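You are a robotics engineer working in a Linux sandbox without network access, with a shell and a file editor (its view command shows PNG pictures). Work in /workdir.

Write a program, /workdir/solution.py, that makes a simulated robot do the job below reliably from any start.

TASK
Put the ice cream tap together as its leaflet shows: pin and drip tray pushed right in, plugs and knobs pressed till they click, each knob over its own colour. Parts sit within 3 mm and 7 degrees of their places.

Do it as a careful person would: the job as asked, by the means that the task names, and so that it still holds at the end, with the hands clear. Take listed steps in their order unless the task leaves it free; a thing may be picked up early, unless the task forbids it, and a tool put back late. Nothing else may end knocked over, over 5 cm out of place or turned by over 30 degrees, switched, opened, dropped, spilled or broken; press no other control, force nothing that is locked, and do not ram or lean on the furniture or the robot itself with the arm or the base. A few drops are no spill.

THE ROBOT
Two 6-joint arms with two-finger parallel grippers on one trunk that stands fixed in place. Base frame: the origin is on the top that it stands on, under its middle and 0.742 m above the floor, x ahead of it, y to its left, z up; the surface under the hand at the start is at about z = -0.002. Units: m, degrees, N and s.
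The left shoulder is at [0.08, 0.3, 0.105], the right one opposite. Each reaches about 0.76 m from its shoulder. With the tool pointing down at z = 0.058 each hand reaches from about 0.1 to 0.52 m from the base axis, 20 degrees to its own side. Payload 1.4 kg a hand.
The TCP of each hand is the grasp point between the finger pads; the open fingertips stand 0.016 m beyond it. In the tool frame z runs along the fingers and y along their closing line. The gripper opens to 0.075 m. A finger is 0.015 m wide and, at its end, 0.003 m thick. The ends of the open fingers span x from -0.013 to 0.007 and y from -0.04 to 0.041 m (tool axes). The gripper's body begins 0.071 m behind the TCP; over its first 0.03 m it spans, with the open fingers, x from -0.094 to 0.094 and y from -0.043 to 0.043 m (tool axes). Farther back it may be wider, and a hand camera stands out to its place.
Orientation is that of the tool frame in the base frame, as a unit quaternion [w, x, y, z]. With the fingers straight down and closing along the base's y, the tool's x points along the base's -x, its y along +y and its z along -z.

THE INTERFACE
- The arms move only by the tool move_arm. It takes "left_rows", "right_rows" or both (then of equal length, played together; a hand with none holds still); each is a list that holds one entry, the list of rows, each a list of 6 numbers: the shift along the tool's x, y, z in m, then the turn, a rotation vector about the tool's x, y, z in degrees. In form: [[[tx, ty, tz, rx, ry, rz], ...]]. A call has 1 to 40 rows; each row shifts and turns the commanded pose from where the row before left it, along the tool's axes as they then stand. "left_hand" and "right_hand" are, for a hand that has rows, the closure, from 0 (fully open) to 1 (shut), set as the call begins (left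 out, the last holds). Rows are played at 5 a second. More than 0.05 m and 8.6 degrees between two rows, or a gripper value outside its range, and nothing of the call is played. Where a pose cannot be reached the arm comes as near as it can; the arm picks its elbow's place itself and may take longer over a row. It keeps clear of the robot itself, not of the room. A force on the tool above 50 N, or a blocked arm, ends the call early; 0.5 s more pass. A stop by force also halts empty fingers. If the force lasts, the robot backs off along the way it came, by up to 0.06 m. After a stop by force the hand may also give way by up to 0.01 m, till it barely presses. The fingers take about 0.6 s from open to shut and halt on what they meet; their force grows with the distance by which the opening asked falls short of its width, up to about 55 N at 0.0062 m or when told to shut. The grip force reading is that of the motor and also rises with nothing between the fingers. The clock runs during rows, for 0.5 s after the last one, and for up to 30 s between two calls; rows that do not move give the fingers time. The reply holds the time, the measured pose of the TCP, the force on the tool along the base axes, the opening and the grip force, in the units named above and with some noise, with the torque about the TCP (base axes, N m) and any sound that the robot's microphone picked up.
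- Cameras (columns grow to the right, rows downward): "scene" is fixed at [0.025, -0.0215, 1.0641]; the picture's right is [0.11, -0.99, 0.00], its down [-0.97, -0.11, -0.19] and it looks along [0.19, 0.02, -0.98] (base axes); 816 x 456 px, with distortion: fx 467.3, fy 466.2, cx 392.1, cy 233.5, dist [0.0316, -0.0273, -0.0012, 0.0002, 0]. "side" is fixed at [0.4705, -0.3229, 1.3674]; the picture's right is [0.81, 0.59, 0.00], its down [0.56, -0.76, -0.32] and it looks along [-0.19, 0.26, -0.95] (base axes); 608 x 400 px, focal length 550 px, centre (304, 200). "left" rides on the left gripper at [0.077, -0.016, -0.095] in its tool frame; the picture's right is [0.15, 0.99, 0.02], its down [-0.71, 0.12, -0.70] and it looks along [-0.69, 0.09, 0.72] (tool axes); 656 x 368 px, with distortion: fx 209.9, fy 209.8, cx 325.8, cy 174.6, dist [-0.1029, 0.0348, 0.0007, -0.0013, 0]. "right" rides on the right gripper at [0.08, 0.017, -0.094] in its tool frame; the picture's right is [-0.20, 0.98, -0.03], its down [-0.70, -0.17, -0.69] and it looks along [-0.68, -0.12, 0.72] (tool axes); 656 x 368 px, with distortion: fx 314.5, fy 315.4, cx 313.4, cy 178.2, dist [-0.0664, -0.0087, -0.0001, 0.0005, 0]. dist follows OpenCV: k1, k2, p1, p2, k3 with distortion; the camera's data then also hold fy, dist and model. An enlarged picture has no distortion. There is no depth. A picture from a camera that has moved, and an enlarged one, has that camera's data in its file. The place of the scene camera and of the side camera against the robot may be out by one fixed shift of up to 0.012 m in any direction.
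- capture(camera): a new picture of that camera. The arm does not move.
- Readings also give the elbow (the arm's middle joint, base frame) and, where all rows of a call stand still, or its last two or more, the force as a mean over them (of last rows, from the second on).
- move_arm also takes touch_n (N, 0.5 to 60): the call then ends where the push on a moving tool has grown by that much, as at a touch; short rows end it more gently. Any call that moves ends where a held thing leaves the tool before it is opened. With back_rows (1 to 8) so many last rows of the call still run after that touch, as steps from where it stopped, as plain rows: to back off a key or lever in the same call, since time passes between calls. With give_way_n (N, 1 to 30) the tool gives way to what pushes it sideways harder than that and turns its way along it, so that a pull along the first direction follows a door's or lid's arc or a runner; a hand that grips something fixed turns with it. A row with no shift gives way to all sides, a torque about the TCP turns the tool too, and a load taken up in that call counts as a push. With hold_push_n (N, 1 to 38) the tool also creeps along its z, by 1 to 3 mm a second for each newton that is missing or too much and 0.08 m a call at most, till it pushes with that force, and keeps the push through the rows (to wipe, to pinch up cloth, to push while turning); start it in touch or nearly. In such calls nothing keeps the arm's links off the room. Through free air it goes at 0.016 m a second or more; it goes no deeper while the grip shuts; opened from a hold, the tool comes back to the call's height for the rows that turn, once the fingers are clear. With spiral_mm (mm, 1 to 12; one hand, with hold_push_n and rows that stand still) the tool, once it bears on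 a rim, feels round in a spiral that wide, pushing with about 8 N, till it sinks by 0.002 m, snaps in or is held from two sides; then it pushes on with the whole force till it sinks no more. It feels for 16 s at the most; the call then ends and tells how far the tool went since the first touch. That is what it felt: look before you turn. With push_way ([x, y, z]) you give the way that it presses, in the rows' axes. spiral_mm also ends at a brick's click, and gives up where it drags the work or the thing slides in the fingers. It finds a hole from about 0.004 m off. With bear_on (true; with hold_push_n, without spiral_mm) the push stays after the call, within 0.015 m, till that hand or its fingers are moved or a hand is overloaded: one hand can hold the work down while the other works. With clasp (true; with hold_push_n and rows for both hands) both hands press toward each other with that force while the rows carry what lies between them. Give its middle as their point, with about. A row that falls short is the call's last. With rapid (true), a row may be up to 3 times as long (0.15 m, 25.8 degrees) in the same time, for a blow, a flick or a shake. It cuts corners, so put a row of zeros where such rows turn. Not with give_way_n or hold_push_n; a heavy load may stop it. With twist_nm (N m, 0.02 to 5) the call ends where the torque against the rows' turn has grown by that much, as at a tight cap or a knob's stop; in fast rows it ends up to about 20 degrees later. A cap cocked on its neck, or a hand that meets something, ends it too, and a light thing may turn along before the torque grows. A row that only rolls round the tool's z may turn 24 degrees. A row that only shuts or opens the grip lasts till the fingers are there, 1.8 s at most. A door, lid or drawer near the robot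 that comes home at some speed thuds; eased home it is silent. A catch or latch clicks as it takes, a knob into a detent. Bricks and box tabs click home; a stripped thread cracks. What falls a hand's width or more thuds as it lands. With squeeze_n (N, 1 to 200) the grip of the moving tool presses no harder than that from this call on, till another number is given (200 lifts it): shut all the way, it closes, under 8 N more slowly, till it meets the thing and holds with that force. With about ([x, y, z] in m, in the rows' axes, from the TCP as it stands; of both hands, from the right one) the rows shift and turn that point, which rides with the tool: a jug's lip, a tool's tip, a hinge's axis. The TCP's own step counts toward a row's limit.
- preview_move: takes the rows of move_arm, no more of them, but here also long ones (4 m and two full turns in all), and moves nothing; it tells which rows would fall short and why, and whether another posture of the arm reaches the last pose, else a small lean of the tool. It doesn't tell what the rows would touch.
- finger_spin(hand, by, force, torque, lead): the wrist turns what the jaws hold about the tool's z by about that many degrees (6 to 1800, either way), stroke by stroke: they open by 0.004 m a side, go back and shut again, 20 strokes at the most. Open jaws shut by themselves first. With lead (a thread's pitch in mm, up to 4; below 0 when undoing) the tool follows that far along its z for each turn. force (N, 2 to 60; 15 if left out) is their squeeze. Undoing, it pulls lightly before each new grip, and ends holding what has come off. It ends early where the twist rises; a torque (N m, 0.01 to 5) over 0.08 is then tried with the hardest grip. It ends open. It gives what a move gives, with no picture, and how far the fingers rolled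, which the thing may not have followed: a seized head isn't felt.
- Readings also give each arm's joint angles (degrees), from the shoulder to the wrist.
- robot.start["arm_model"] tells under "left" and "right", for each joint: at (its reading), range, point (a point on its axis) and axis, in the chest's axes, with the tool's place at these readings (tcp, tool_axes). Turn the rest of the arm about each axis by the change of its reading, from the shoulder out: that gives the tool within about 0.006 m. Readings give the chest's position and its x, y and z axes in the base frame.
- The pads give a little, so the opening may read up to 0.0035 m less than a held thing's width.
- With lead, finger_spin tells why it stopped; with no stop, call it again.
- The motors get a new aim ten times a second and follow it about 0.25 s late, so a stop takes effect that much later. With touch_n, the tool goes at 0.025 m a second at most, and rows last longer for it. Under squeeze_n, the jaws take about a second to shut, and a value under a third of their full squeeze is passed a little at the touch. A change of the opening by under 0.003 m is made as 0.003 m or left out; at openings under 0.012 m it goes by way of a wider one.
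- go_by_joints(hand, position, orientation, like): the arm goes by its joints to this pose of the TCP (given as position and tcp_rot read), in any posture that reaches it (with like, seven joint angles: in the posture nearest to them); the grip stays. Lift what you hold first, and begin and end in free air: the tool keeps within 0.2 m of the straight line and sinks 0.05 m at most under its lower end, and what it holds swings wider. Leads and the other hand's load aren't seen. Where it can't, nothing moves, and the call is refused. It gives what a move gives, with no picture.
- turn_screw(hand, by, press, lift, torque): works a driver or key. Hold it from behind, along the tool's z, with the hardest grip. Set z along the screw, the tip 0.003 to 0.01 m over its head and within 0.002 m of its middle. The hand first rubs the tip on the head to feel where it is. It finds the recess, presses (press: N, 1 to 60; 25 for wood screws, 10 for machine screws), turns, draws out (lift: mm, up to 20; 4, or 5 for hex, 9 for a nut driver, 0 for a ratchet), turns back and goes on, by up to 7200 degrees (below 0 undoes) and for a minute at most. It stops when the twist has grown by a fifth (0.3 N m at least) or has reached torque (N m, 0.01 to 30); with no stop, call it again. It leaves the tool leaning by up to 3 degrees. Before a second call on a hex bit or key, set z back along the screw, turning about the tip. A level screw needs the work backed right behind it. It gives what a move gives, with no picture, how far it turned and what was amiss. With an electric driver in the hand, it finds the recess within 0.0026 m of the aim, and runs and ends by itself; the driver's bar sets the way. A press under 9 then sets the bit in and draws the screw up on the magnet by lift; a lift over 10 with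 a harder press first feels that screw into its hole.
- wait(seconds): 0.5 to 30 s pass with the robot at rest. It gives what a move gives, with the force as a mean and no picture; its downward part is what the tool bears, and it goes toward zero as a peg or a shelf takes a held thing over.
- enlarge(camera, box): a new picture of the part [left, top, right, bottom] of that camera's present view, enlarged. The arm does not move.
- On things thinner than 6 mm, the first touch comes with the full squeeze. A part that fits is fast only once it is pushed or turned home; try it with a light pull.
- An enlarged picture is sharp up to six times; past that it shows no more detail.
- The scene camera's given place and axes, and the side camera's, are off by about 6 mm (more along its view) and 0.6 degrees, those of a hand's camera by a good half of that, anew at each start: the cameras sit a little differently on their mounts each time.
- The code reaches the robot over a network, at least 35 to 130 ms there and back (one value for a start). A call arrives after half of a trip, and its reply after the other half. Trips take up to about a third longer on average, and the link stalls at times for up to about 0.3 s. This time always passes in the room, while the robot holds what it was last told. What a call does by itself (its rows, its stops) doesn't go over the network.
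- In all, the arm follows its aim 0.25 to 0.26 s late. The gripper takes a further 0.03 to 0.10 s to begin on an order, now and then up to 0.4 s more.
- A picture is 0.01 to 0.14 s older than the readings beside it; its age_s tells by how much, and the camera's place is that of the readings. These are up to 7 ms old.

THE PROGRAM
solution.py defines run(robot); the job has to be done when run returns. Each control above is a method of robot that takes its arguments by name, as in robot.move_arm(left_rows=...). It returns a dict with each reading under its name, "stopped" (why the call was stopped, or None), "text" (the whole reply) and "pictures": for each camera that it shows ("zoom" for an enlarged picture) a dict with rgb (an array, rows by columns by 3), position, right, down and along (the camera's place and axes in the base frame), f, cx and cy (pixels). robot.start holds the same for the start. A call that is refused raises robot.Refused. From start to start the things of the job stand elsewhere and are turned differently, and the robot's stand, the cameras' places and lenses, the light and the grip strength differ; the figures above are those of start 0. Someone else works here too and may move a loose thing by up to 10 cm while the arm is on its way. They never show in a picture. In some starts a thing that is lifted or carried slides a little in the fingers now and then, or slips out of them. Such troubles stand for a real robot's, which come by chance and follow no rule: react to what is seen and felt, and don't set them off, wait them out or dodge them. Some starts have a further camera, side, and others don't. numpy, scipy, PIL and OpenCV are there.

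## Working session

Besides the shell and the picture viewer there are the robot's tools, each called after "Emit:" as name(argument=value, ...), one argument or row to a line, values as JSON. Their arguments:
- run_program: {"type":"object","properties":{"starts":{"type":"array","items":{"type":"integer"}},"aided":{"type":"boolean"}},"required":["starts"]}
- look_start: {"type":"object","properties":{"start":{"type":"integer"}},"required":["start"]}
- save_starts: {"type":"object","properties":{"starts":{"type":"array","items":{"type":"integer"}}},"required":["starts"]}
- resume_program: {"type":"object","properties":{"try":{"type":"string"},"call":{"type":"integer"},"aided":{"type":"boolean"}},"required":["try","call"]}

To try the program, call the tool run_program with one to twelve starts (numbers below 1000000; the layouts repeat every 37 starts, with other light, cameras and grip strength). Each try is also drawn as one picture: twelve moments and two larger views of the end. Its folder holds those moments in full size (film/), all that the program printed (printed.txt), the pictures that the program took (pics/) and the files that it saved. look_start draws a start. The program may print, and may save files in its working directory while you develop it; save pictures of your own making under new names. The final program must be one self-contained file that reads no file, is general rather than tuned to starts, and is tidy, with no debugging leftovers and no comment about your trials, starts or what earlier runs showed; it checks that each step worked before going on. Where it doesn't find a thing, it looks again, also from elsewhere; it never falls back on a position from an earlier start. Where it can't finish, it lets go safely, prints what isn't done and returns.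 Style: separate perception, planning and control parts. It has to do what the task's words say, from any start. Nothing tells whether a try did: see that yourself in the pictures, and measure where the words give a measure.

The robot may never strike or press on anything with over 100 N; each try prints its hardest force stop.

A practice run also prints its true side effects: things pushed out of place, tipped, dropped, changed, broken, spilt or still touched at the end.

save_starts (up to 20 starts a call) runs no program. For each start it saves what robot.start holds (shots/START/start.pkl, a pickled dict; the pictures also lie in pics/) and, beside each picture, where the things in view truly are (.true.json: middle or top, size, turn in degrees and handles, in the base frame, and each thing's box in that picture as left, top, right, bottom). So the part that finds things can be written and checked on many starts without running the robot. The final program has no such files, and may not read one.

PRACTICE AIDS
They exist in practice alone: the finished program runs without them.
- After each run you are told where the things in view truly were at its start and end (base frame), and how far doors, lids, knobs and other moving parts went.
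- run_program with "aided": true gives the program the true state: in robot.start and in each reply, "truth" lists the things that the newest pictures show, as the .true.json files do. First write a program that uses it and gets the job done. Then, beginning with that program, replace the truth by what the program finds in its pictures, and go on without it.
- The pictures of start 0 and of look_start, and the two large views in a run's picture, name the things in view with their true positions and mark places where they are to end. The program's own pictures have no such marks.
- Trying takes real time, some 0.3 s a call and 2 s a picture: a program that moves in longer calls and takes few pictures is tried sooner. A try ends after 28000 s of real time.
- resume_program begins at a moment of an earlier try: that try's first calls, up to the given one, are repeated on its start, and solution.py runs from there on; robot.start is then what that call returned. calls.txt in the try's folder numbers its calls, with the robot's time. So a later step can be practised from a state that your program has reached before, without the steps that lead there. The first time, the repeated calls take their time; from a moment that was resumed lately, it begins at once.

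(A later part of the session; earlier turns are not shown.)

View /workdir/tmp/m.png

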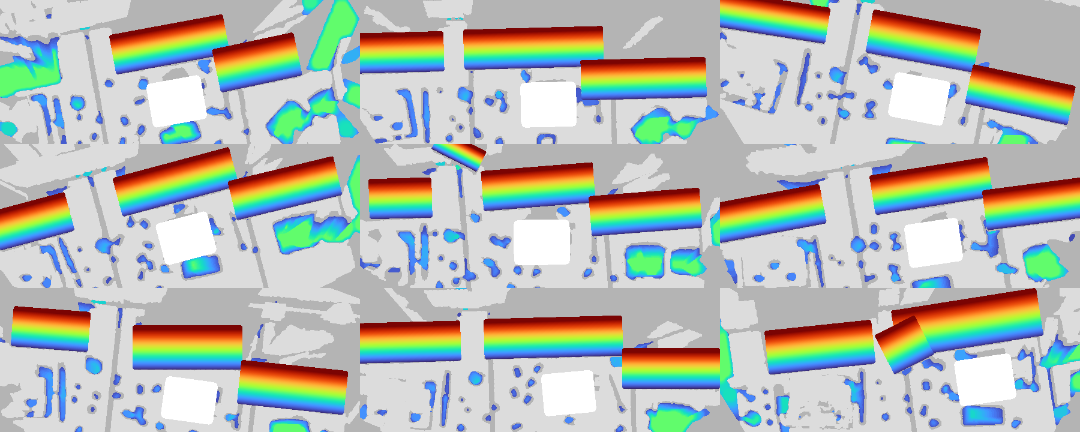

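```bash
cd /workdir && wc -l src/*.py dev/*.py && cat src/a_geometry.py src/b_shapes.py
```

```text
  200 src/a_geometry.py
  178 src/b_shapes.py
   90 src/c_models.py
  278 src/d_fit.py
  212 src/e_calibration.py
  244 src/f_table.py
   44 dev/basic.py
   13 dev/mont.py
   44 dev/off.py
   64 dev/shapefit.py
    5 dev/sv.py
   20 dev/tri.py
 1392 total
import copy
import functools
import itertools
import math

import cv2
import numpy as np
from scipy import ndimage
from scipy.spatial.transform import Rotation

# ======================================================================================
# Geometry and kinematics
# ======================================================================================

MM = 1e-3
DEG = math.pi / 180
EX, EY, EZ = np.eye(3)
HANDS = ('left', 'right')


def unit(v):
    v = np.asarray(v, float)
    return v / (np.linalg.norm(v, axis=-1, keepdims=True) + 1e-12)


def norm(v):
    return float(np.linalg.norm(v))


def wrap(angle):
    return (angle + math.pi) % (2 * math.pi) - math.pi


def angle_between(a, b):
    return math.atan2(norm(np.cross(a, b)), float(np.dot(a, b)))


def rot(vector):
    """The rotation matrix of a rotation vector."""
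    return cv2.Rodrigues(np.asarray(vector, float).reshape(3, 1))[0]


def rotvec(matrix):
    return Rotation.from_matrix(matrix).as_rotvec()


def rot_about(axis, angles):
    """Rotation matrices about the coordinate axis 0, 1 or 2, for an array of angles."""
    angles = np.asarray(angles, float)
    i, j = (axis + 1) % 3, (axis + 2) % 3
    out = np.zeros(angles.shape + (3, 3))
    out[..., axis, axis] = 1
    out[..., i, i] = out[..., j, j] = np.cos(angles)
    out[..., j, i] = np.sin(angles)
    out[..., i, j] = -out[..., j, i]
    return out


def rot_between(a, b):
    """The smallest rotation that takes direction a to direction b."""
    return rot(unit(np.cross(a, b)) * angle_between(a, b))


def pose(rotation=None, position=(0, 0, 0)):
    rotation = np.eye(3) if rotation is None else np.asarray(rotation, float)
    position = np.asarray(position, float)
    out = np.zeros(np.broadcast_shapes(rotation.shape[:-2], position.shape[:-1]) + (4, 4))
    out[..., :3, :3] = rotation
    out[..., :3, 3] = position
    out[..., 3, 3] = 1
    return out


def shift(vector):
    return pose(None, vector)


def inverse(frame):
    turned = np.swapaxes(frame[..., :3, :3], -1, -2)
    return pose(turned, -(turned @ frame[..., :3, 3:])[..., 0])


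def apply(frame, points):
    return np.asarray(points, float) @ frame[:3, :3].T + frame[:3, 3]


def apply_each(frames, points):
    return points @ np.swapaxes(frames[..., :3, :3], -1, -2) + frames[..., None, :3, 3]


def spin(angles):
    return pose(rot_about(2, angles))


def corners(low, high):
    return np.array(list(itertools.product(*zip(low, high))), float)


def small_motion(twist):
    """The pose of a shift (first three numbers) and a turn (last three)."""
    return pose(rot(twist[3:6]), twist[:3])


def twist_between(a, b):
    """The shift and turn from pose a to pose b, along the axes of a."""
    step = inverse(a) @ b
    return np.concatenate([step[:3, 3], rotvec(step[:3, :3])])


def blend(a, b, share):
    return a @ small_motion(twist_between(a, b) * share)


def turned_about(frame, rotation, point):
    return pose(rotation, point - rotation @ point) @ frame


def heading(direction):
    return math.atan2(direction[1], direction[0])


def level(angle):
    return np.array([math.cos(angle), math.sin(angle), 0.0])


def tool_axes(facing, lean):
    """Tool axes with a level closing line. The hand camera looks along `facing`; the fingers
    lean that way from straight down by `lean`."""
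    return rot_about(2, facing) @ rot_about(1, math.pi - np.asarray(lean, float))


class Kinematics:
    """One arm in closed form. Zero angles: upper arm up, forearm and fingers ahead."""

    def __init__(self, model, chest):
        used = [0, 1, 3, 4, 5, 6]
        zero = np.array([0, 0, 90, 0, 90, 0.0])
        points = np.array(model['point'], float)[used] + chest
        axes = unit(np.array(model['axis'], float)[used])
        tcp = np.array(model['tcp'], float) + chest
        for j, change in enumerate((zero - np.array(model['at'])[used]) * DEG):
            turn = rot(axes[j] * change)
            points[j + 1:] = (points[j + 1:] - points[j]) @ turn.T + points[j]
            axes[j + 1:] = axes[j + 1:] @ turn.T
            tcp = turn @ (tcp - points[j]) + points[j]
        signs = np.sign(axes[range(6), [2, 1, 1, 1, 2, 0]])
        ends = (np.array(model['range'], float)[used] - zero[:, None]) * signs[:, None] * DEG
        self.low, self.high = ends.min(1), ends.max(1)
        self.base = np.array([points[0, 0], points[0, 1], points[1, 2]])
        self.shoulder = points[1, 0] - points[0, 0]
        self.upper = points[2, 2] - points[1, 2]
        self.fore = (points[3] - points[2]) * [1, 0, 1]
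        self.wrist = points[4, 0] - points[3, 0]
        self.grip = np.array([points[5, 2] - tcp[2], 0, tcp[0] - points[4, 0]])

    def chain(self, q):
        """Tool poses, and a point on each joint's axis with that axis, for joint angles (..., 6)."""
        q = np.asarray(q, float)
        r1 = rot_about(2, q[..., 0])
        r2 = r1 @ rot_about(1, q[..., 1])
        r3 = r2 @ rot_about(1, q[..., 2])
        r4 = r3 @ rot_about(1, q[..., 3])
        r5 = r4 @ rot_about(2, q[..., 4])
        tool = r5 @ rot_about(0, q[..., 5]) @ rot_about(1, math.pi / 2)
        p2 = self.base + r1[..., 0] * self.shoulder
        p3 = p2 + r2[..., 2] * self.upper
        p4 = p3 + r3 @ self.fore
        p5 = p4 + r4[..., 0] * self.wrist
        points = np.stack([np.broadcast_to(self.base, p2.shape), p2, p3, p4, p5, p5], -2)
        axes = np.stack([r1[..., 2], r1[..., 1], r1[..., 1], r1[..., 1], r4[..., 2], r5[..., 0]], -2)
        return pose(tool, p5 + tool @ self.grip), points, axes

    def forward(self, q):
        return self.chain(q)[0]

    def jacobian(self, q):
        tool, points, axes = self.chain(q)
        return np.vstack([np.cross(axes, tool[:3, 3] - points).T, axes.T])

    def solve(self, tools, offsets=0.0):
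        """Joint angles, less `offsets`, for tool poses (..., 4, 4), and the angle left to the nearest
        limit (below zero where the pose is out of reach)."""
        axes = tools[..., :3, :3]
        centre = tools[..., :3, 3] - axes @ self.grip - self.base
        q1 = np.arctan2(centre[..., 1], centre[..., 0])
        local = rot_about(2, -q1) @ axes
        q5 = np.arcsin(np.clip(local[..., 1, 2], -1, 1))
        pitch = np.arctan2(-local[..., 2, 2], local[..., 0, 2])
        rest = rot_about(2, -q5) @ rot_about(1, -pitch) @ local
        q6 = np.arctan2(rest[..., 2, 1], rest[..., 1, 1])
        out = np.hypot(centre[..., 0], centre[..., 1]) - self.shoulder - self.wrist * np.cos(pitch)
        up = centre[..., 2] + self.wrist * np.sin(pitch)
        fore, span = norm(self.fore), np.hypot(out, up) + 1e-9
        cosine = (span ** 2 - self.upper ** 2 - fore ** 2) / (2 * self.upper * fore)
        bend = np.arccos(np.clip(cosine, -1, 1))
        q2 = np.arctan2(out, up) - np.arctan2(fore * np.sin(bend), self.upper + fore * np.cos(bend))
        q3 = bend - math.atan2(self.fore[0], self.fore[2])
        q = np.stack([q1, q2, q3, wrap(pitch - q2 - q3), q5, q6], -1) - offsets
        room = np.minimum(q - self.low, self.high - q).min(-1)
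        return q, np.minimum(room, 0.5 * (bend - 22 * DEG) - 3 * np.maximum(cosine - 1, 0))
from a_geometry import *

# ======================================================================================
# Shapes. They are drawn in millimetres. `edges` gives points on the edges that an eye may
# see, the edges' directions, the way out of the shape there, and a code for each point.
# ======================================================================================

HIDDEN, OUTLINE, CREASE = 0, 1, 2


def spaced(start, end, step):
    count = max(1, round(abs(end - start) / step))
    return start + (end - start) * (np.arange(count) + 0.5) / count


def ring(angles):
    return np.stack([np.cos(angles), np.sin(angles), 0 * angles], -1)


def join_edges(pieces):
    rows = [[np.broadcast_to(v, p[0].shape) for v in p[:3]] + [np.broadcast_to(p[3], len(p[0]))]
            for p in pieces]
    return [np.concatenate(column) for column in zip(*rows)]


def skin_of(shapes):
    """Points on all edges of these shapes."""
    return np.concatenate([shape.edges(np.array([900.0, 700, 30]), 5)[0] for shape in shapes])


class Shape:
    """A solid shape also has `entry`, which tells how far along each ray it begins."""
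    colour, solid = None, True


class Convex(Shape):
    """What lies behind a set of planes."""

    def __init__(self, normals, offsets, colour):
        self.normals, self.offsets, self.colour = np.array(normals, float), np.array(offsets, float), colour

    def entry(self, eye, rays):
        slope = rays @ self.normals.T
        slope = np.where(np.abs(slope) < 1e-9, 1e-9, slope)
        reach = (self.offsets - self.normals @ eye) / slope
        first = np.where(slope < 0, reach, -np.inf).max(1)
        last = np.where(slope > 0, reach, np.inf).min(1)
        return np.where((first < last) & (last > 0), first, np.inf)


class Box(Convex):
    def __init__(self, low, high, colour, rounding=0.0, creases=True):
        self.low, self.high = np.array(low, float), np.array(high, float)
        self.rounding, self.creases = rounding, creases
        inset = 0.3 * rounding + 0.05
        super().__init__(np.vstack([-np.eye(3), np.eye(3)]), np.r_[-self.low, self.high] - inset, colour)

    def edges(self, eye, step):
        pieces, axes = [], np.eye(3)
        low, high = self.low + self.rounding, self.high - self.rounding
        for k, side_a, side_b in itertools.product(range(3), (-1, 1), (-1, 1)):
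            a, b = side_a * axes[(k + 1) % 3], side_b * axes[(k + 2) % 3]
            core = np.where(a + b > 0, high, low) * (1 - axes[k])
            to_a, to_b = (eye - core) @ a - self.rounding, (eye - core) @ b - self.rounding
            if to_a * to_b < 0:
                out, code = unit(a * abs(to_b) + b * abs(to_a)), OUTLINE
            else:
                out, code = unit(a + b), CREASE if to_a > 0 and self.creases else HIDDEN
            along = spaced(low[k], high[k], step)[:, None] * axes[k]
            pieces.append((core + self.rounding * out + along, axes[k], out, code))
        return join_edges(pieces)


class Prism(Convex):
    """The body between two polygons whose corners match and whose sides are parallel."""

    def __init__(self, first, second, colour, ends=(True, True)):
        self.corners, self.ends = np.array([first, second], float), ends
        a, b = self.corners
        normals = unit(np.vstack([np.cross(np.roll(a, -1, 0) - a, b - a)]
                                 + [np.cross(c[1] - c[0], c[2] - c[1]) for c in self.corners]))
        anchors = np.vstack([a, a[0], b[0]])
        normals *= np.sign(((anchors - self.corners.mean((0, 1))) * normals).sum(1))[:, None]
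        super().__init__(normals, (anchors * normals).sum(1) - 0.05, colour)

    def edges(self, eye, step):
        (a, b), count = self.corners, self.corners.shape[1]
        facing = self.normals @ eye > self.offsets
        lines = [(a[i], b[i], (i - 1) % count, i) for i in range(count)]
        lines += [(c[i], c[(i + 1) % count], i, count + k)
                  for k, c in enumerate(self.corners) if self.ends[k] for i in range(count)]
        return join_edges([(p + spaced(0, 1, step / norm(q - p))[:, None] * (q - p), unit(q - p),
                            unit(self.normals[i] + self.normals[j]), OUTLINE if facing[i] != facing[j] else HIDDEN)
                           for p, q, i, j in lines])


class Round(Shape):
    """A body of revolution about z, from its profile of (height, radius), bottom to top."""

    def __init__(self, profile, colour, creases=False):
        self.profile, self.colour, self.creases = np.array(profile, float), colour, creases

    def edges(self, eye, step):
        outline = np.vstack([[self.profile[0, 0], 0], self.profile, [self.profile[-1, 0], 0]])
        runs = unit(np.diff(outline, axis=0))
        pieces = []
        for i, (z, radius) in enumerate(self.profile):
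            radial = ring(spaced(0, 2 * math.pi, step / max(radius, 1)))
            points = radial * radius + z * EZ
            below, above = (radial * run[0] - run[1] * EZ for run in runs[i:i + 2])
            seen = ((below * (eye - points)).sum(1) > 0) * 1 + ((above * (eye - points)).sum(1) > 0)
            convex = runs[i, 1] * runs[i + 1, 0] - runs[i, 0] * runs[i + 1, 1] > 0
            code = np.where(convex & (seen == 1), OUTLINE,
                            np.where(convex & (seen == 2) & self.creases, CREASE, HIDDEN))
            pieces.append((points, np.cross(EZ, radial), unit(below + above), code))
        for (z0, r0), (z1, r1), run in zip(self.profile, self.profile[1:], runs[1:]):
            if z1 - z0 < 1.6:
                continue
            cosine = (r0 + run[1] / run[0] * (eye[2] - z0)) / (math.hypot(eye[0], eye[1]) + 1e-9)
            share = spaced(0, 1, step / (z1 - z0))[:, None]
            for side in (-1, 1):
                radial = level(heading(eye) + side * math.acos(np.clip(cosine, -1, 1)))
                points = radial * (r0 + share * (r1 - r0)) + EZ * (z0 + share * (z1 - z0))
                pieces.append((points, radial * run[1] + run[0] * EZ, radial * run[0] - run[1] * EZ,
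                               OUTLINE if abs(cosine) < 1 else HIDDEN))
        return join_edges(pieces)

    def entry(self, eye, rays):
        low, high = self.profile[:-1], self.profile[1:]
        solid = high[:, 0] - low[:, 0] > 0.3
        (z0, r0), (z1, r1) = (low[solid] + [0.05, -0.1]).T, (high[solid] - [0.05, 0.1]).T
        flare = (r1 - r0) / (z1 - z0)
        drop = np.where(np.abs(rays[:, 2:]) < 1e-9, 1e-9, rays[:, 2:])
        at_eye = r0 + flare * (eye[2] - z0)
        a = (rays[:, :2] ** 2).sum(1, keepdims=True) - (flare * drop) ** 2 + 1e-12
        b = (rays[:, :2] @ eye[:2])[:, None] - at_eye * flare * drop
        c = eye[:2] @ eye[:2] - at_eye ** 2
        square = b * b - a * c
        found = []
        for side, cap in ((-1, z0), (1, z1)):
            wall = (-b + side * np.sqrt(np.maximum(square, 0))) / a
            height = eye[2] + wall * drop
            found.append(np.where((square > 0) & (height > z0) & (height < z1) & (wall > 0), wall, np.inf))
            end = (cap - eye[2]) / drop
            found.append(np.where((a * end ** 2 + 2 * b * end + c < 0) & (end > 0), end, np.inf))
        return np.min(found, axis=(0, 2))


class Mouth(Shape):
    """The rim of a hole, with or without a chamfer."""
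    solid = False

    def __init__(self, centre, axis, radius, colour, chamfer=0.0, depth=0.0):
        self.centre, self.axis = np.array(centre, float), np.array(axis, float)
        self.radius, self.colour, self.chamfer, self.depth = radius, colour, chamfer, depth

    def edges(self, eye, step):
        across = np.roll(self.axis, 1)
        radial = ring(spaced(0, 2 * math.pi, 0.6 * step / self.radius)) @ [across, np.cross(self.axis, across), self.axis]
        inner = self.centre + radial * self.radius - self.axis * self.depth
        lip = self.centre + radial * (self.radius + self.chamfer)
        open_view = ((self.axis * self.chamfer - radial * self.depth) * (eye - lip)).sum(1) >= 0
        code = OUTLINE if unit(eye - self.centre) @ self.axis > 0.25 else HIDDEN
        return join_edges([(np.where(open_view[:, None], inner, lip), np.cross(self.axis, radial), radial, code)])


class Patch(Shape):
    """A printed rectangle, from its middle and its two half sides."""
    solid = False

    def __init__(self, centre, half_a, half_b, colour):
        self.centre, self.halves, self.colour = np.array(centre, float), np.array([half_a, half_b], float), colour

    def edges(self, eye, step):
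        code = OUTLINE if unit(eye - self.centre) @ unit(np.cross(*self.halves)) > 0.2 else HIDDEN
        return join_edges([(self.centre + side * out + spaced(-1, 1, step / norm(along))[:, None] * along,
                            unit(along), unit(side * out), code)
                           for along, out in (self.halves, self.halves[::-1]) for side in (-1, 1)])
```

```bash
cd /workdir && cat src/c_models.py src/d_fit.py
```

```text
from b_shapes import *

# ======================================================================================
# The tap, its parts and the gripper, in millimetres at their usual size.
# The tap's frame: origin on the table under the middle bore, x to the back, y to the left.
# ======================================================================================

TOP, FRONT, PLATE = 114.6, -60.0, 3.0
ROWS = (55.0, 0.0, -55.0)
PLUG_X, HINGE_X, HINGE_Z = 40.0, -33.0, 9.8
LUG_INNER, LUG_OUTER = 10.75, 19.65
HOLES = np.array([(0, y, 13.25) for y in ROWS] + [(PLUG_X, y, 8.25) for y in ROWS[::2]])
FLAVOURS = ('vanilla', 'berry', 'cocoa')


def label(y, colour):
    return Patch((FRONT - 0.2, y, TOP - 24.3), (0, 0, 15), (0, 25, 0), colour)


def tap_shapes(flavours=(None,) * 3):
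    shapes = [Box((FRONT, -90, TOP - 62.3), (58, 90, TOP), None, 3.4, creases=False)]
    shapes += [Mouth((x, y, TOP), EZ, radius, 'black', 1.55, 1.7) for x, y, radius in HOLES]
    for y, flavour in zip(ROWS, flavours):
        shapes.append(label(y, flavour))
        for right, left in ((y - LUG_OUTER, y - LUG_INNER), (y + LUG_INNER, y + LUG_OUTER)):
            shapes.append(Box((-46, right, TOP - 0.25), (-20, left, TOP + 20.8), None, 0.8))
            shapes.append(Mouth((HINGE_X, right, TOP + HINGE_Z), -EY, 5, None))
    return shapes


def finger_shapes(side):
    """One finger; y counts from its pad. Each cut is z, the greatest and least x, the inner and outer y."""
    cuts = [(16, 7, -5.9, 0.02, 2.74), (12, 7.1, -9.55, 0.07, 3.38), (-12.15, 7.29, -29.2, 0.74, 7.74),
            (-42, 8.27, -61.6, 3.73, 19.5)]
    faces = [[(a, side * near, z), (a, side * far, z), (b, side * far, z), (b, side * near, z)]
             for z, a, b, near, far in cuts]
    return [Prism(faces[k], faces[k + 1], 'black', (k == 0, False)) for k in range(3)]


def octagon(radius, z):
    return ring((np.arange(8) + 0.5) * math.pi / 4) * radius + EZ * z


def rounded_rectangle(half_x, half_y, radius, z):
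    angles = np.array([quarter * 90 + k for quarter in range(4) for k in (0, 45, 90)]) * DEG
    centres = np.repeat([[1, 1, 0], [-1, 1, 0], [-1, -1, 0], [1, -1, 0]], 3, 0) * [half_x - radius, half_y - radius, 0]
    return centres + ring(angles) * radius + EZ * z


FINGERS = {side: finger_shapes(side) for side in (-1, 1)}
PALM = [Box((-100, -72, -95), (10, 72, -42), None)]


class Kind:
    """A kind of part. `middle` is the height of its bulk; `fold` is how often it looks the same in one
    turn about its z; `rests` are the turns (degrees about x, then y) in which it can lie on the table."""

    def __init__(self, name, shapes, middle, fold, rests):
        self.name, self.shapes, self.fold = name, shapes, fold
        self.colour = next((shape.colour for shape in shapes if shape.colour not in (None, 'shade')), None)
        self.skin = skin_of(shapes)
        self.middle = middle * EZ
        self.radius = float(np.linalg.norm(self.skin - self.middle, axis=1).max())
        self.rests = [rot_about(1, y * DEG) @ rot_about(0, x * DEG) for x, y in rests]

    def resting(self, rest, place, yaw, scale):
        """Its pose when it lies with its middle over a place on the table."""
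        turn = rot_about(2, yaw) @ self.rests[rest]
        lift = -((self.skin - self.middle) @ self.rests[rest][2]).min()
        return pose(turn, place + (EZ * lift - turn @ self.middle) * scale * MM)


ROUND = 24
VALVE = Kind('valve', [Round([(0, 11.5), (1.5, 13), (57.7, 13), (57.7, 6), (68.6, 6), (68.6, 13), (84.2, 13),
                              (86, 11.2)], 'blue')], 43, ROUND, [(0, 0), (0, 90)])
PLUG = Kind('plug', [Round([(0, 6.7), (1.2, 7.9), (23.7, 7.9), (23.7, 10.8), (37.1, 10.8), (39, 8.9)], 'orange')],
            21, ROUND, [(0, 83), (0, 0), (0, 180)])
KNOBS = {flavour: Kind(flavour + ' knob', [Round([(0, 12.1), (0.4, 12.5), (30, 12.5), (34, 8.5)], flavour, True),
                                           Mouth((0, 0, 0), -EZ, 5.7, None)],
                       17, ROUND, [(0, 90), (0, 0), (0, 180)])
         for flavour in FLAVOURS}
LEVER = Kind('lever', [Box((-12, -10, 0), (12, 10, 20), None, 1), Box((11, -5.7, 6.4), (26.5, 5.7, 13), None, 1),
                       Round([(20, 6), (54.6, 6), (54.6, 4.3), (62.5, 4.4), (64, 3.2)], None, True),
                       Mouth((0, 10, 10), EY, 3.35, 'shade'), Mouth((0, -10, 10), -EY, 3.35, 'shade', 1.6, 1.6)],
             12, 1, [(0, 0), (90, 0), (-90, 0), (0, -90)])
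PIN = Kind('pin', [Round([(0, 1.6), (6, 3), (149.5, 3)], None), Prism(octagon(9.9, 149.5), octagon(9.9, 174), 'black')],
           162, 8, [(0, 87.5)])
TRAY = Kind('drip tray', [Prism(rounded_rectangle(34, 80, 5, 0), rounded_rectangle(34, 80, 5, 20), 'black')],
            10, 2, [(0, 0)])
STOCK = {VALVE: 3, PLUG: 2, LEVER: 3, PIN: 1, TRAY: 1, **dict.fromkeys(KNOBS.values(), 1)}
from b_shapes import *

# ======================================================================================
# Perception: pictures, colours, and fitting shapes to the edges in pictures
# ======================================================================================

# For each colour: its hue and the leeway of that (degrees), its least and greatest strength.
TINTS = {'blue': (236, 20, 0.35, 9), 'orange': (63, 10, 0.7, 9), 'berry': (5, 14, 0.32, 1.0),
         'vanilla': (76, 12, 0.2, 0.55), 'cocoa': (40, 14, 0.22, 0.72)}


def tint_of(rgb):
    """Two numbers for a colour that do not depend on its brightness: red to green, yellow to blue."""
    logs = np.log(np.maximum(rgb, 0) + 8.0)
    return np.stack([logs[..., 0] - logs[..., 1], (logs[..., 0] + logs[..., 1]) / 2 - logs[..., 2]], -1)


def ramp(value, start, end):
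    return np.clip((value - start) / (end - start), 0, 1)


def likeness(rgb, colour):
    """From 0 to 1: how much these colours look like the named one."""
    hue, leeway, least, most = TINTS[colour]
    tint = tint_of(rgb)
    strength = np.linalg.norm(tint, axis=-1)
    off = np.abs(wrap(np.arctan2(tint[..., 1], tint[..., 0]) - hue * DEG)) / DEG
    return ramp(off, 1.8 * leeway, leeway) * ramp(strength, 0.45 * least, least) * ramp(strength, 1.25 * most, most)


def sample(image, pixels):
    flat = np.asarray(pixels, np.float32).reshape(-1, 2)
    padded = np.resize(flat, (math.ceil(max(len(flat), 1) / 512), 512, 2))
    values = cv2.remap(image, padded, None, cv2.INTER_LINEAR, borderMode=cv2.BORDER_REPLICATE)
    return values.reshape((-1,) + image.shape[2:])[:len(flat)].reshape(np.shape(pixels)[:-1] + image.shape[2:])


class Node:
    """Something rigid whose pose is sought. The columns of `spread` are the twists, along its own
    axes, by which the pose may be off (one standard deviation each)."""

    def __init__(self, frame, spread=None, shapes=(), scale=1.0, scale_spread=0.0, parent=None, traced=True):
        self.start, self.start_scale = frame, scale
        self.shapes, self.parent, self.traced = shapes, parent, traced
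        spread = np.zeros((6, 0)) if spread is None else np.asarray(spread, float)
        spread = np.diag(spread)[:, spread > 0] if spread.ndim == 1 else spread
        self.spread = np.vstack([spread, np.zeros(spread.shape[1])])
        if scale_spread:
            self.spread = np.column_stack([self.spread, np.eye(7)[6] * scale_spread])
        self.state = np.zeros(self.spread.shape[1])
        self.covariance = self.spread @ self.spread.T
        self.support, self.points = 0.0, 0

    @property
    def local(self):
        return self.start @ small_motion(self.spread @ self.state)

    @property
    def frame(self):
        return self.local if self.parent is None else self.parent.frame @ self.local

    @property
    def scale(self):
        return self.start_scale * (1 + self.spread[6] @ self.state)

    def lineage(self):
        return [self] + (self.parent.lineage() if self.parent else [])

    def pull(self, points, gradients, own):
        """How readings with these gradients at these points change with the state."""
        frame = self.frame
        offsets, gradients = (points - frame[:3, 3]) @ frame[:3, :3], gradients @ frame[:3, :3]
        growth = (offsets * gradients).sum(1, keepdims=True) * own
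        return np.hstack([gradients, np.cross(offsets, gradients), growth]) @ self.spread


class View:
    """A picture without distortion, with the colour cast taken out."""

    def __init__(self, picture, white, camera):
        self.rgb = np.asarray(picture['rgb'], np.float32) / np.asarray(white, np.float32)
        self.focal, self.centre = float(picture['f']), np.array([picture['cx'], picture['cy']]) - 0.5
        self.size = np.array(self.rgb.shape[1::-1])
        self.camera, self.gripper = camera, []

    def project(self, points):
        local = apply(inverse(self.camera.frame), points)
        return local[..., :2] / np.maximum(local[..., 2:], 1e-3) * self.focal + self.centre

    def rays(self, pixels):
        flat = (np.asarray(pixels, float) - self.centre) / self.focal
        return unit(np.concatenate([flat, np.ones(flat.shape[:-1] + (1,))], -1)) @ self.camera.frame[:3, :3].T

    def on_level(self, pixels, height):
        eye, rays = self.camera.frame[:3, 3], self.rays(pixels)
        return eye + rays * (height - eye[2]) / np.minimum(rays[..., 2:], -1e-3)

    def shows(self, pixels, border=3):
        return ((pixels > border) & (pixels < self.size - 1 - border)).all(-1)


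@functools.lru_cache(maxsize=64)
def ball_around(shapes):
    points = skin_of(shapes)
    centre = (points.min(0) + points.max(0)) / 2
    return centre, np.linalg.norm(points - centre, axis=1).max() + 4


def first_hit(nodes, eye, rays):
    """The multiple of each ray at which it first meets a shape."""
    nearest = np.full(len(rays), np.inf)
    for node in nodes:
        back, size = inverse(node.frame), node.scale * MM
        own_eye, own_rays = apply(back, eye) / size, rays @ back[:3, :3].T / size
        centre, radius = ball_around(tuple(node.shapes))
        near = np.flatnonzero((np.cross(unit(own_rays), centre - own_eye) ** 2).sum(1) < radius ** 2)
        if len(near):
            own_rays = own_rays[near]
            nearest[near] = np.min([nearest[near]] + [s.entry(own_eye, own_rays) for s in node.shapes if s.solid], 0)
    return nearest


class Trace:
    """The edges of one node as one view should show them, and the steps of colour found near them."""

    def __init__(self, view, node, nodes, reach, spacing=7):
        self.view, self.node = view, node
        frame, size, eye = node.frame, node.scale * MM, view.camera.frame[:3, 3]
        own_eye = apply(inverse(frame), eye) / size
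        self.step = float(np.clip(spacing * norm(own_eye) / view.focal, 1.0, 4.0))
        self.own_eye = own_eye
        self.solid = np.array([isinstance(shape, (Round, Prism)) and shape.colour is not None for shape in node.shapes])
        found = [shape.edges(own_eye, self.step) for shape in node.shapes]
        owner = np.concatenate([np.full(len(edges[0]), i) for i, edges in enumerate(found)])
        points, along, out, code = (np.concatenate(column) for column in zip(*found))
        world = apply(frame, points * size)
        keep = np.flatnonzero((code != HIDDEN) & view.shows(view.project(world), 4))
        rays = world[keep] - eye
        sunk = np.array([6.0 if isinstance(shape, Mouth) else 1.0 for shape in node.shapes])[owner[keep]]
        keep = keep[first_hit(nodes + view.gripper, eye, rays) > 1 - sunk * MM / np.linalg.norm(rays, axis=1)]
        self.index, self.points, self.owner, self.code = keep, points[keep], owner[keep], code[keep]
        world = world[keep]
        self.pixels = view.project(world)
        self.tangent = unit(view.project(world + 1e-4 * along[keep] @ frame[:3, :3].T) - self.pixels)
        normal = self.tangent[:, ::-1] * [1, -1]
        outward = view.project(world + 1e-4 * out[keep] @ frame[:3, :3].T) - self.pixels
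        self.normal = normal * np.where((normal * outward).sum(1) < 0, -1, 1)[:, None]
        beside = first_hit([node], eye, view.rays(self.pixels + 2.5 * self.normal))
        self.code = np.where(np.isfinite(beside) & self.solid[self.owner], CREASE, self.code)
        self.per_metre = view.focal / np.maximum((world - eye) @ view.camera.frame[:3, 2], 0.02)
        self.fit = np.zeros(len(keep))
        if len(keep) and reach:
            self.search(int(np.clip(reach * np.median(self.per_metre), 4, 70)))

    def search(self, reach, kept=4):
        steps = np.arange(-reach - 4, reach + 5)
        line = self.pixels[:, None] + steps[:, None] * self.normal[:, None]
        colours = np.mean([sample(self.view.rgb, line + k * self.tangent[:, None]) for k in (-2, -1, 0, 1, 2)], 0)
        shade = colours[:, 4:-4].mean(2) + 30
        slope = np.linalg.norm(colours[:, 2:] - colours[:, :-2], axis=2)[:, 2:-2]
        before, middle, after = slope[:, :-2], slope[:, 1:-1], slope[:, 2:]
        inside = (colours[:, :-8] + colours[:, 1:-7] + colours[:, 2:-6]) / 3
        outside = (colours[:, 8:] + colours[:, 7:-1] + colours[:, 6:-2]) / 3
        contrast = middle / shade
        merit = ((middle >= before) & (middle > after)) * ramp(contrast, 0.02, 0.05) * contrast / (contrast + 0.06)
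        merit *= self.view.shows(line[:, 4:-4], 2)
        for i in np.unique(self.owner):
            rows = (self.owner == i) & (self.code == OUTLINE)
            merit[rows] *= self.plausible(self.node.shapes[i].colour, inside[rows], outside[rows])
        offset = steps[4:-4] + np.clip(0.5 * (after - before) / (2 * middle - before - after + 1e-6), -0.5, 0.5)
        best = np.argsort(-merit * np.exp(-0.5 * (offset / reach) ** 2), axis=1)[:, :kept]
        self.offsets, self.merits = np.take_along_axis(offset, best, 1), np.take_along_axis(merit, best, 1)

    @staticmethod
    def plausible(colour, inside, outside):
        if colour in TINTS:
            return ramp(likeness(inside, colour) - 0.8 * likeness(outside, colour), 0.1, 0.6)
        if colour == 'black':
            return ramp((inside.mean(-1) + 5) / (outside.mean(-1) + 5), 0.9, 0.55)
        if colour == 'shade':
            return 1.0 * (inside.mean(-1) < outside.mean(-1))
        return 1.0

    def measure(self, width):
        """Points, gradients, misses in pixels and weights, with steps trusted within `width` (m)."""
        camera = self.view.camera.frame
        world = apply(self.node.frame, self.points * self.node.scale * MM)
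        pixels = self.view.project(world)
        misses = self.offsets - ((pixels - self.pixels) * self.normal).sum(1, keepdims=True)
        width = np.maximum(width * self.per_metre, 0.8)
        trust = self.merits / (1 + (misses / width[:, None]) ** 2 / 2) ** 2
        best = trust.argmax(1)[:, None]
        miss, self.fit = np.take_along_axis(misses, best, 1)[:, 0], np.take_along_axis(trust, best, 1)[:, 0]
        depthwise = -((pixels - self.view.centre) * self.normal).sum(1) / self.view.focal
        gradients = np.column_stack([self.normal, depthwise]) @ camera[:3, :3].T * self.per_metre[:, None]
        return world, gradients, miss, self.fit * np.where(self.code == CREASE, 0.25, 1) / (2.5 * width) ** 2


def fit(views, nodes, reach, fine=0.25 * MM):
    """Moves nodes and cameras, each within its spread, till the shapes' edges lie on edges in the
    pictures. `reach` is how far off they may be at first. Sets each node's support (0 to 1)."""
    free = []
    for node in list(nodes) + [view.camera for view in views]:
        free += [n for n in node.lineage() if len(n.state) and n not in free]
    ends = np.cumsum([0] + [len(n.state) for n in free])
    span = {node: slice(a, b) for node, a, b in zip(free, ends, ends[1:])}
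    width, traces, normal = max(reach / 2, fine), [], np.eye(ends[-1])
    for _ in range(2 + max(0, round(math.log(width / fine, 2.5)))):
        traces = [Trace(view, node, nodes, 3 * width) for view in views for node in nodes if node.traced]
        traces = [trace for trace in traces if len(trace.points)]
        for share in (1.0, 1.0, 0.7, 0.5):
            normal, target = np.eye(ends[-1]), -np.concatenate([n.state for n in free] + [[]])
            for trace in traces:
                world, gradients, miss, weight = trace.measure(max(width * share, fine))
                rows = np.zeros((len(miss), ends[-1]))
                for sign, chain in ((1, trace.node.lineage()), (-1, trace.view.camera.lineage())):
                    for node in chain:
                        if node in span:
                            rows[:, span[node]] += sign * node.pull(world, gradients, node is trace.node and sign > 0)
                normal += (rows.T * weight) @ rows
                target += (rows.T * weight) @ miss
            change = np.linalg.solve(normal, target)
            for node in free:
                node.state = node.state + change[span[node]]
        width = max(width / 2.5, fine)
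    covariance = np.linalg.inv(normal)
    for node in free:
        node.covariance = node.spread @ covariance[span[node], span[node]] @ node.spread.T
    for node in nodes:
        fits = np.concatenate([t.fit[t.code == OUTLINE] for t in traces if t.node is node] + [[]])
        node.points, node.support = len(fits), float(fits.sum() / (len(fits) + 3))
    return traces


class Matcher:
    """Slides the edges of a node over a coarse copy of a picture, to find it from far off."""

    def __init__(self, view, point, radius, extent, grain):
        self.view, eye = view, view.camera.frame
        self.depth = max((point - eye[:3, 3]) @ eye[:3, 2], 0.03)
        self.step = max(grain * view.focal / self.depth, 0.7)
        self.reach = int(radius * view.focal / self.depth / self.step) + 1
        self.half = self.reach + int(min(extent * view.focal / self.depth, view.size.max()) / self.step) + 2
        self.middle = view.project(point)
        grid = np.moveaxis(np.mgrid[-self.half:self.half + 1, -self.half:self.half + 1], 0, -1)[..., ::-1]
        pixels = self.middle + self.step * grid
        self.rgb = sample(cv2.GaussianBlur(view.rgb, (0, 0), 0.5 * self.step), pixels)
        self.inside, self.maps = view.shows(pixels, 1), {}

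    def responses(self, colour):
        """For sixteen outward directions, how much each pixel looks like such an edge of this colour."""
        if colour not in self.maps:
            image = likeness(self.rgb, colour) if colour in TINTS else -np.log(self.rgb.mean(2) + 25)
            slope = -np.dstack([cv2.Sobel(image.astype(np.float32), -1, 1 - k, k) for k in (0, 1)]) / 8
            size = np.linalg.norm(slope, axis=2) + 1e-9
            signed = colour in TINTS or colour in ('black', 'shade')
            strength = self.inside * size ** 2 / (size ** 2 + (0.08 if signed else 0.025) ** 2)
            cosines = np.moveaxis(slope / size[..., None] @ ring(np.arange(16) * math.pi / 8)[:, :2].T, -1, 0)
            maps = (np.maximum(cosines, 0) if signed else cosines) ** 8 * strength
            self.maps[colour] = [cv2.GaussianBlur(cv2.dilate(m.astype(np.float32), np.ones((2, 2))), (3, 3), 0.7)
                                 for m in maps]
        return self.maps[colour]

    def best(self, traced, nodes):
        """The best score (0 to 1) of the traced nodes, and the shift that gives it."""
        total, count = np.zeros((2 * self.reach + 1,) * 2, np.float32), 3.0
        for node in traced:
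            trace = Trace(self.view, node, nodes, 0, spacing=2.5 * self.step)
            cells = np.round((trace.pixels - self.middle) / self.step + 0.5).astype(int) + self.half - self.reach
            bins = np.round(np.arctan2(trace.normal[:, 1], trace.normal[:, 0]) * 8 / math.pi).astype(int) % 16
            for (u, v), k, owner, code in zip(cells, bins, trace.owner, trace.code):
                if min(u, v) >= 0 and max(u, v) <= 2 * (self.half - self.reach):
                    colour, weight = (node.shapes[owner].colour, 1.0) if code == OUTLINE else (None, 0.5)
                    total += weight * self.responses(colour)[k][v:v + len(total), u:u + len(total)]
                    count += weight
        v, u = np.unravel_index(total.argmax(), total.shape)
        move = np.array([u - self.reach, v - self.reach, 0]) * self.step * self.depth / self.view.focal
        return float(total[v, u] / count), self.view.camera.frame[:3, :3] @ move
```

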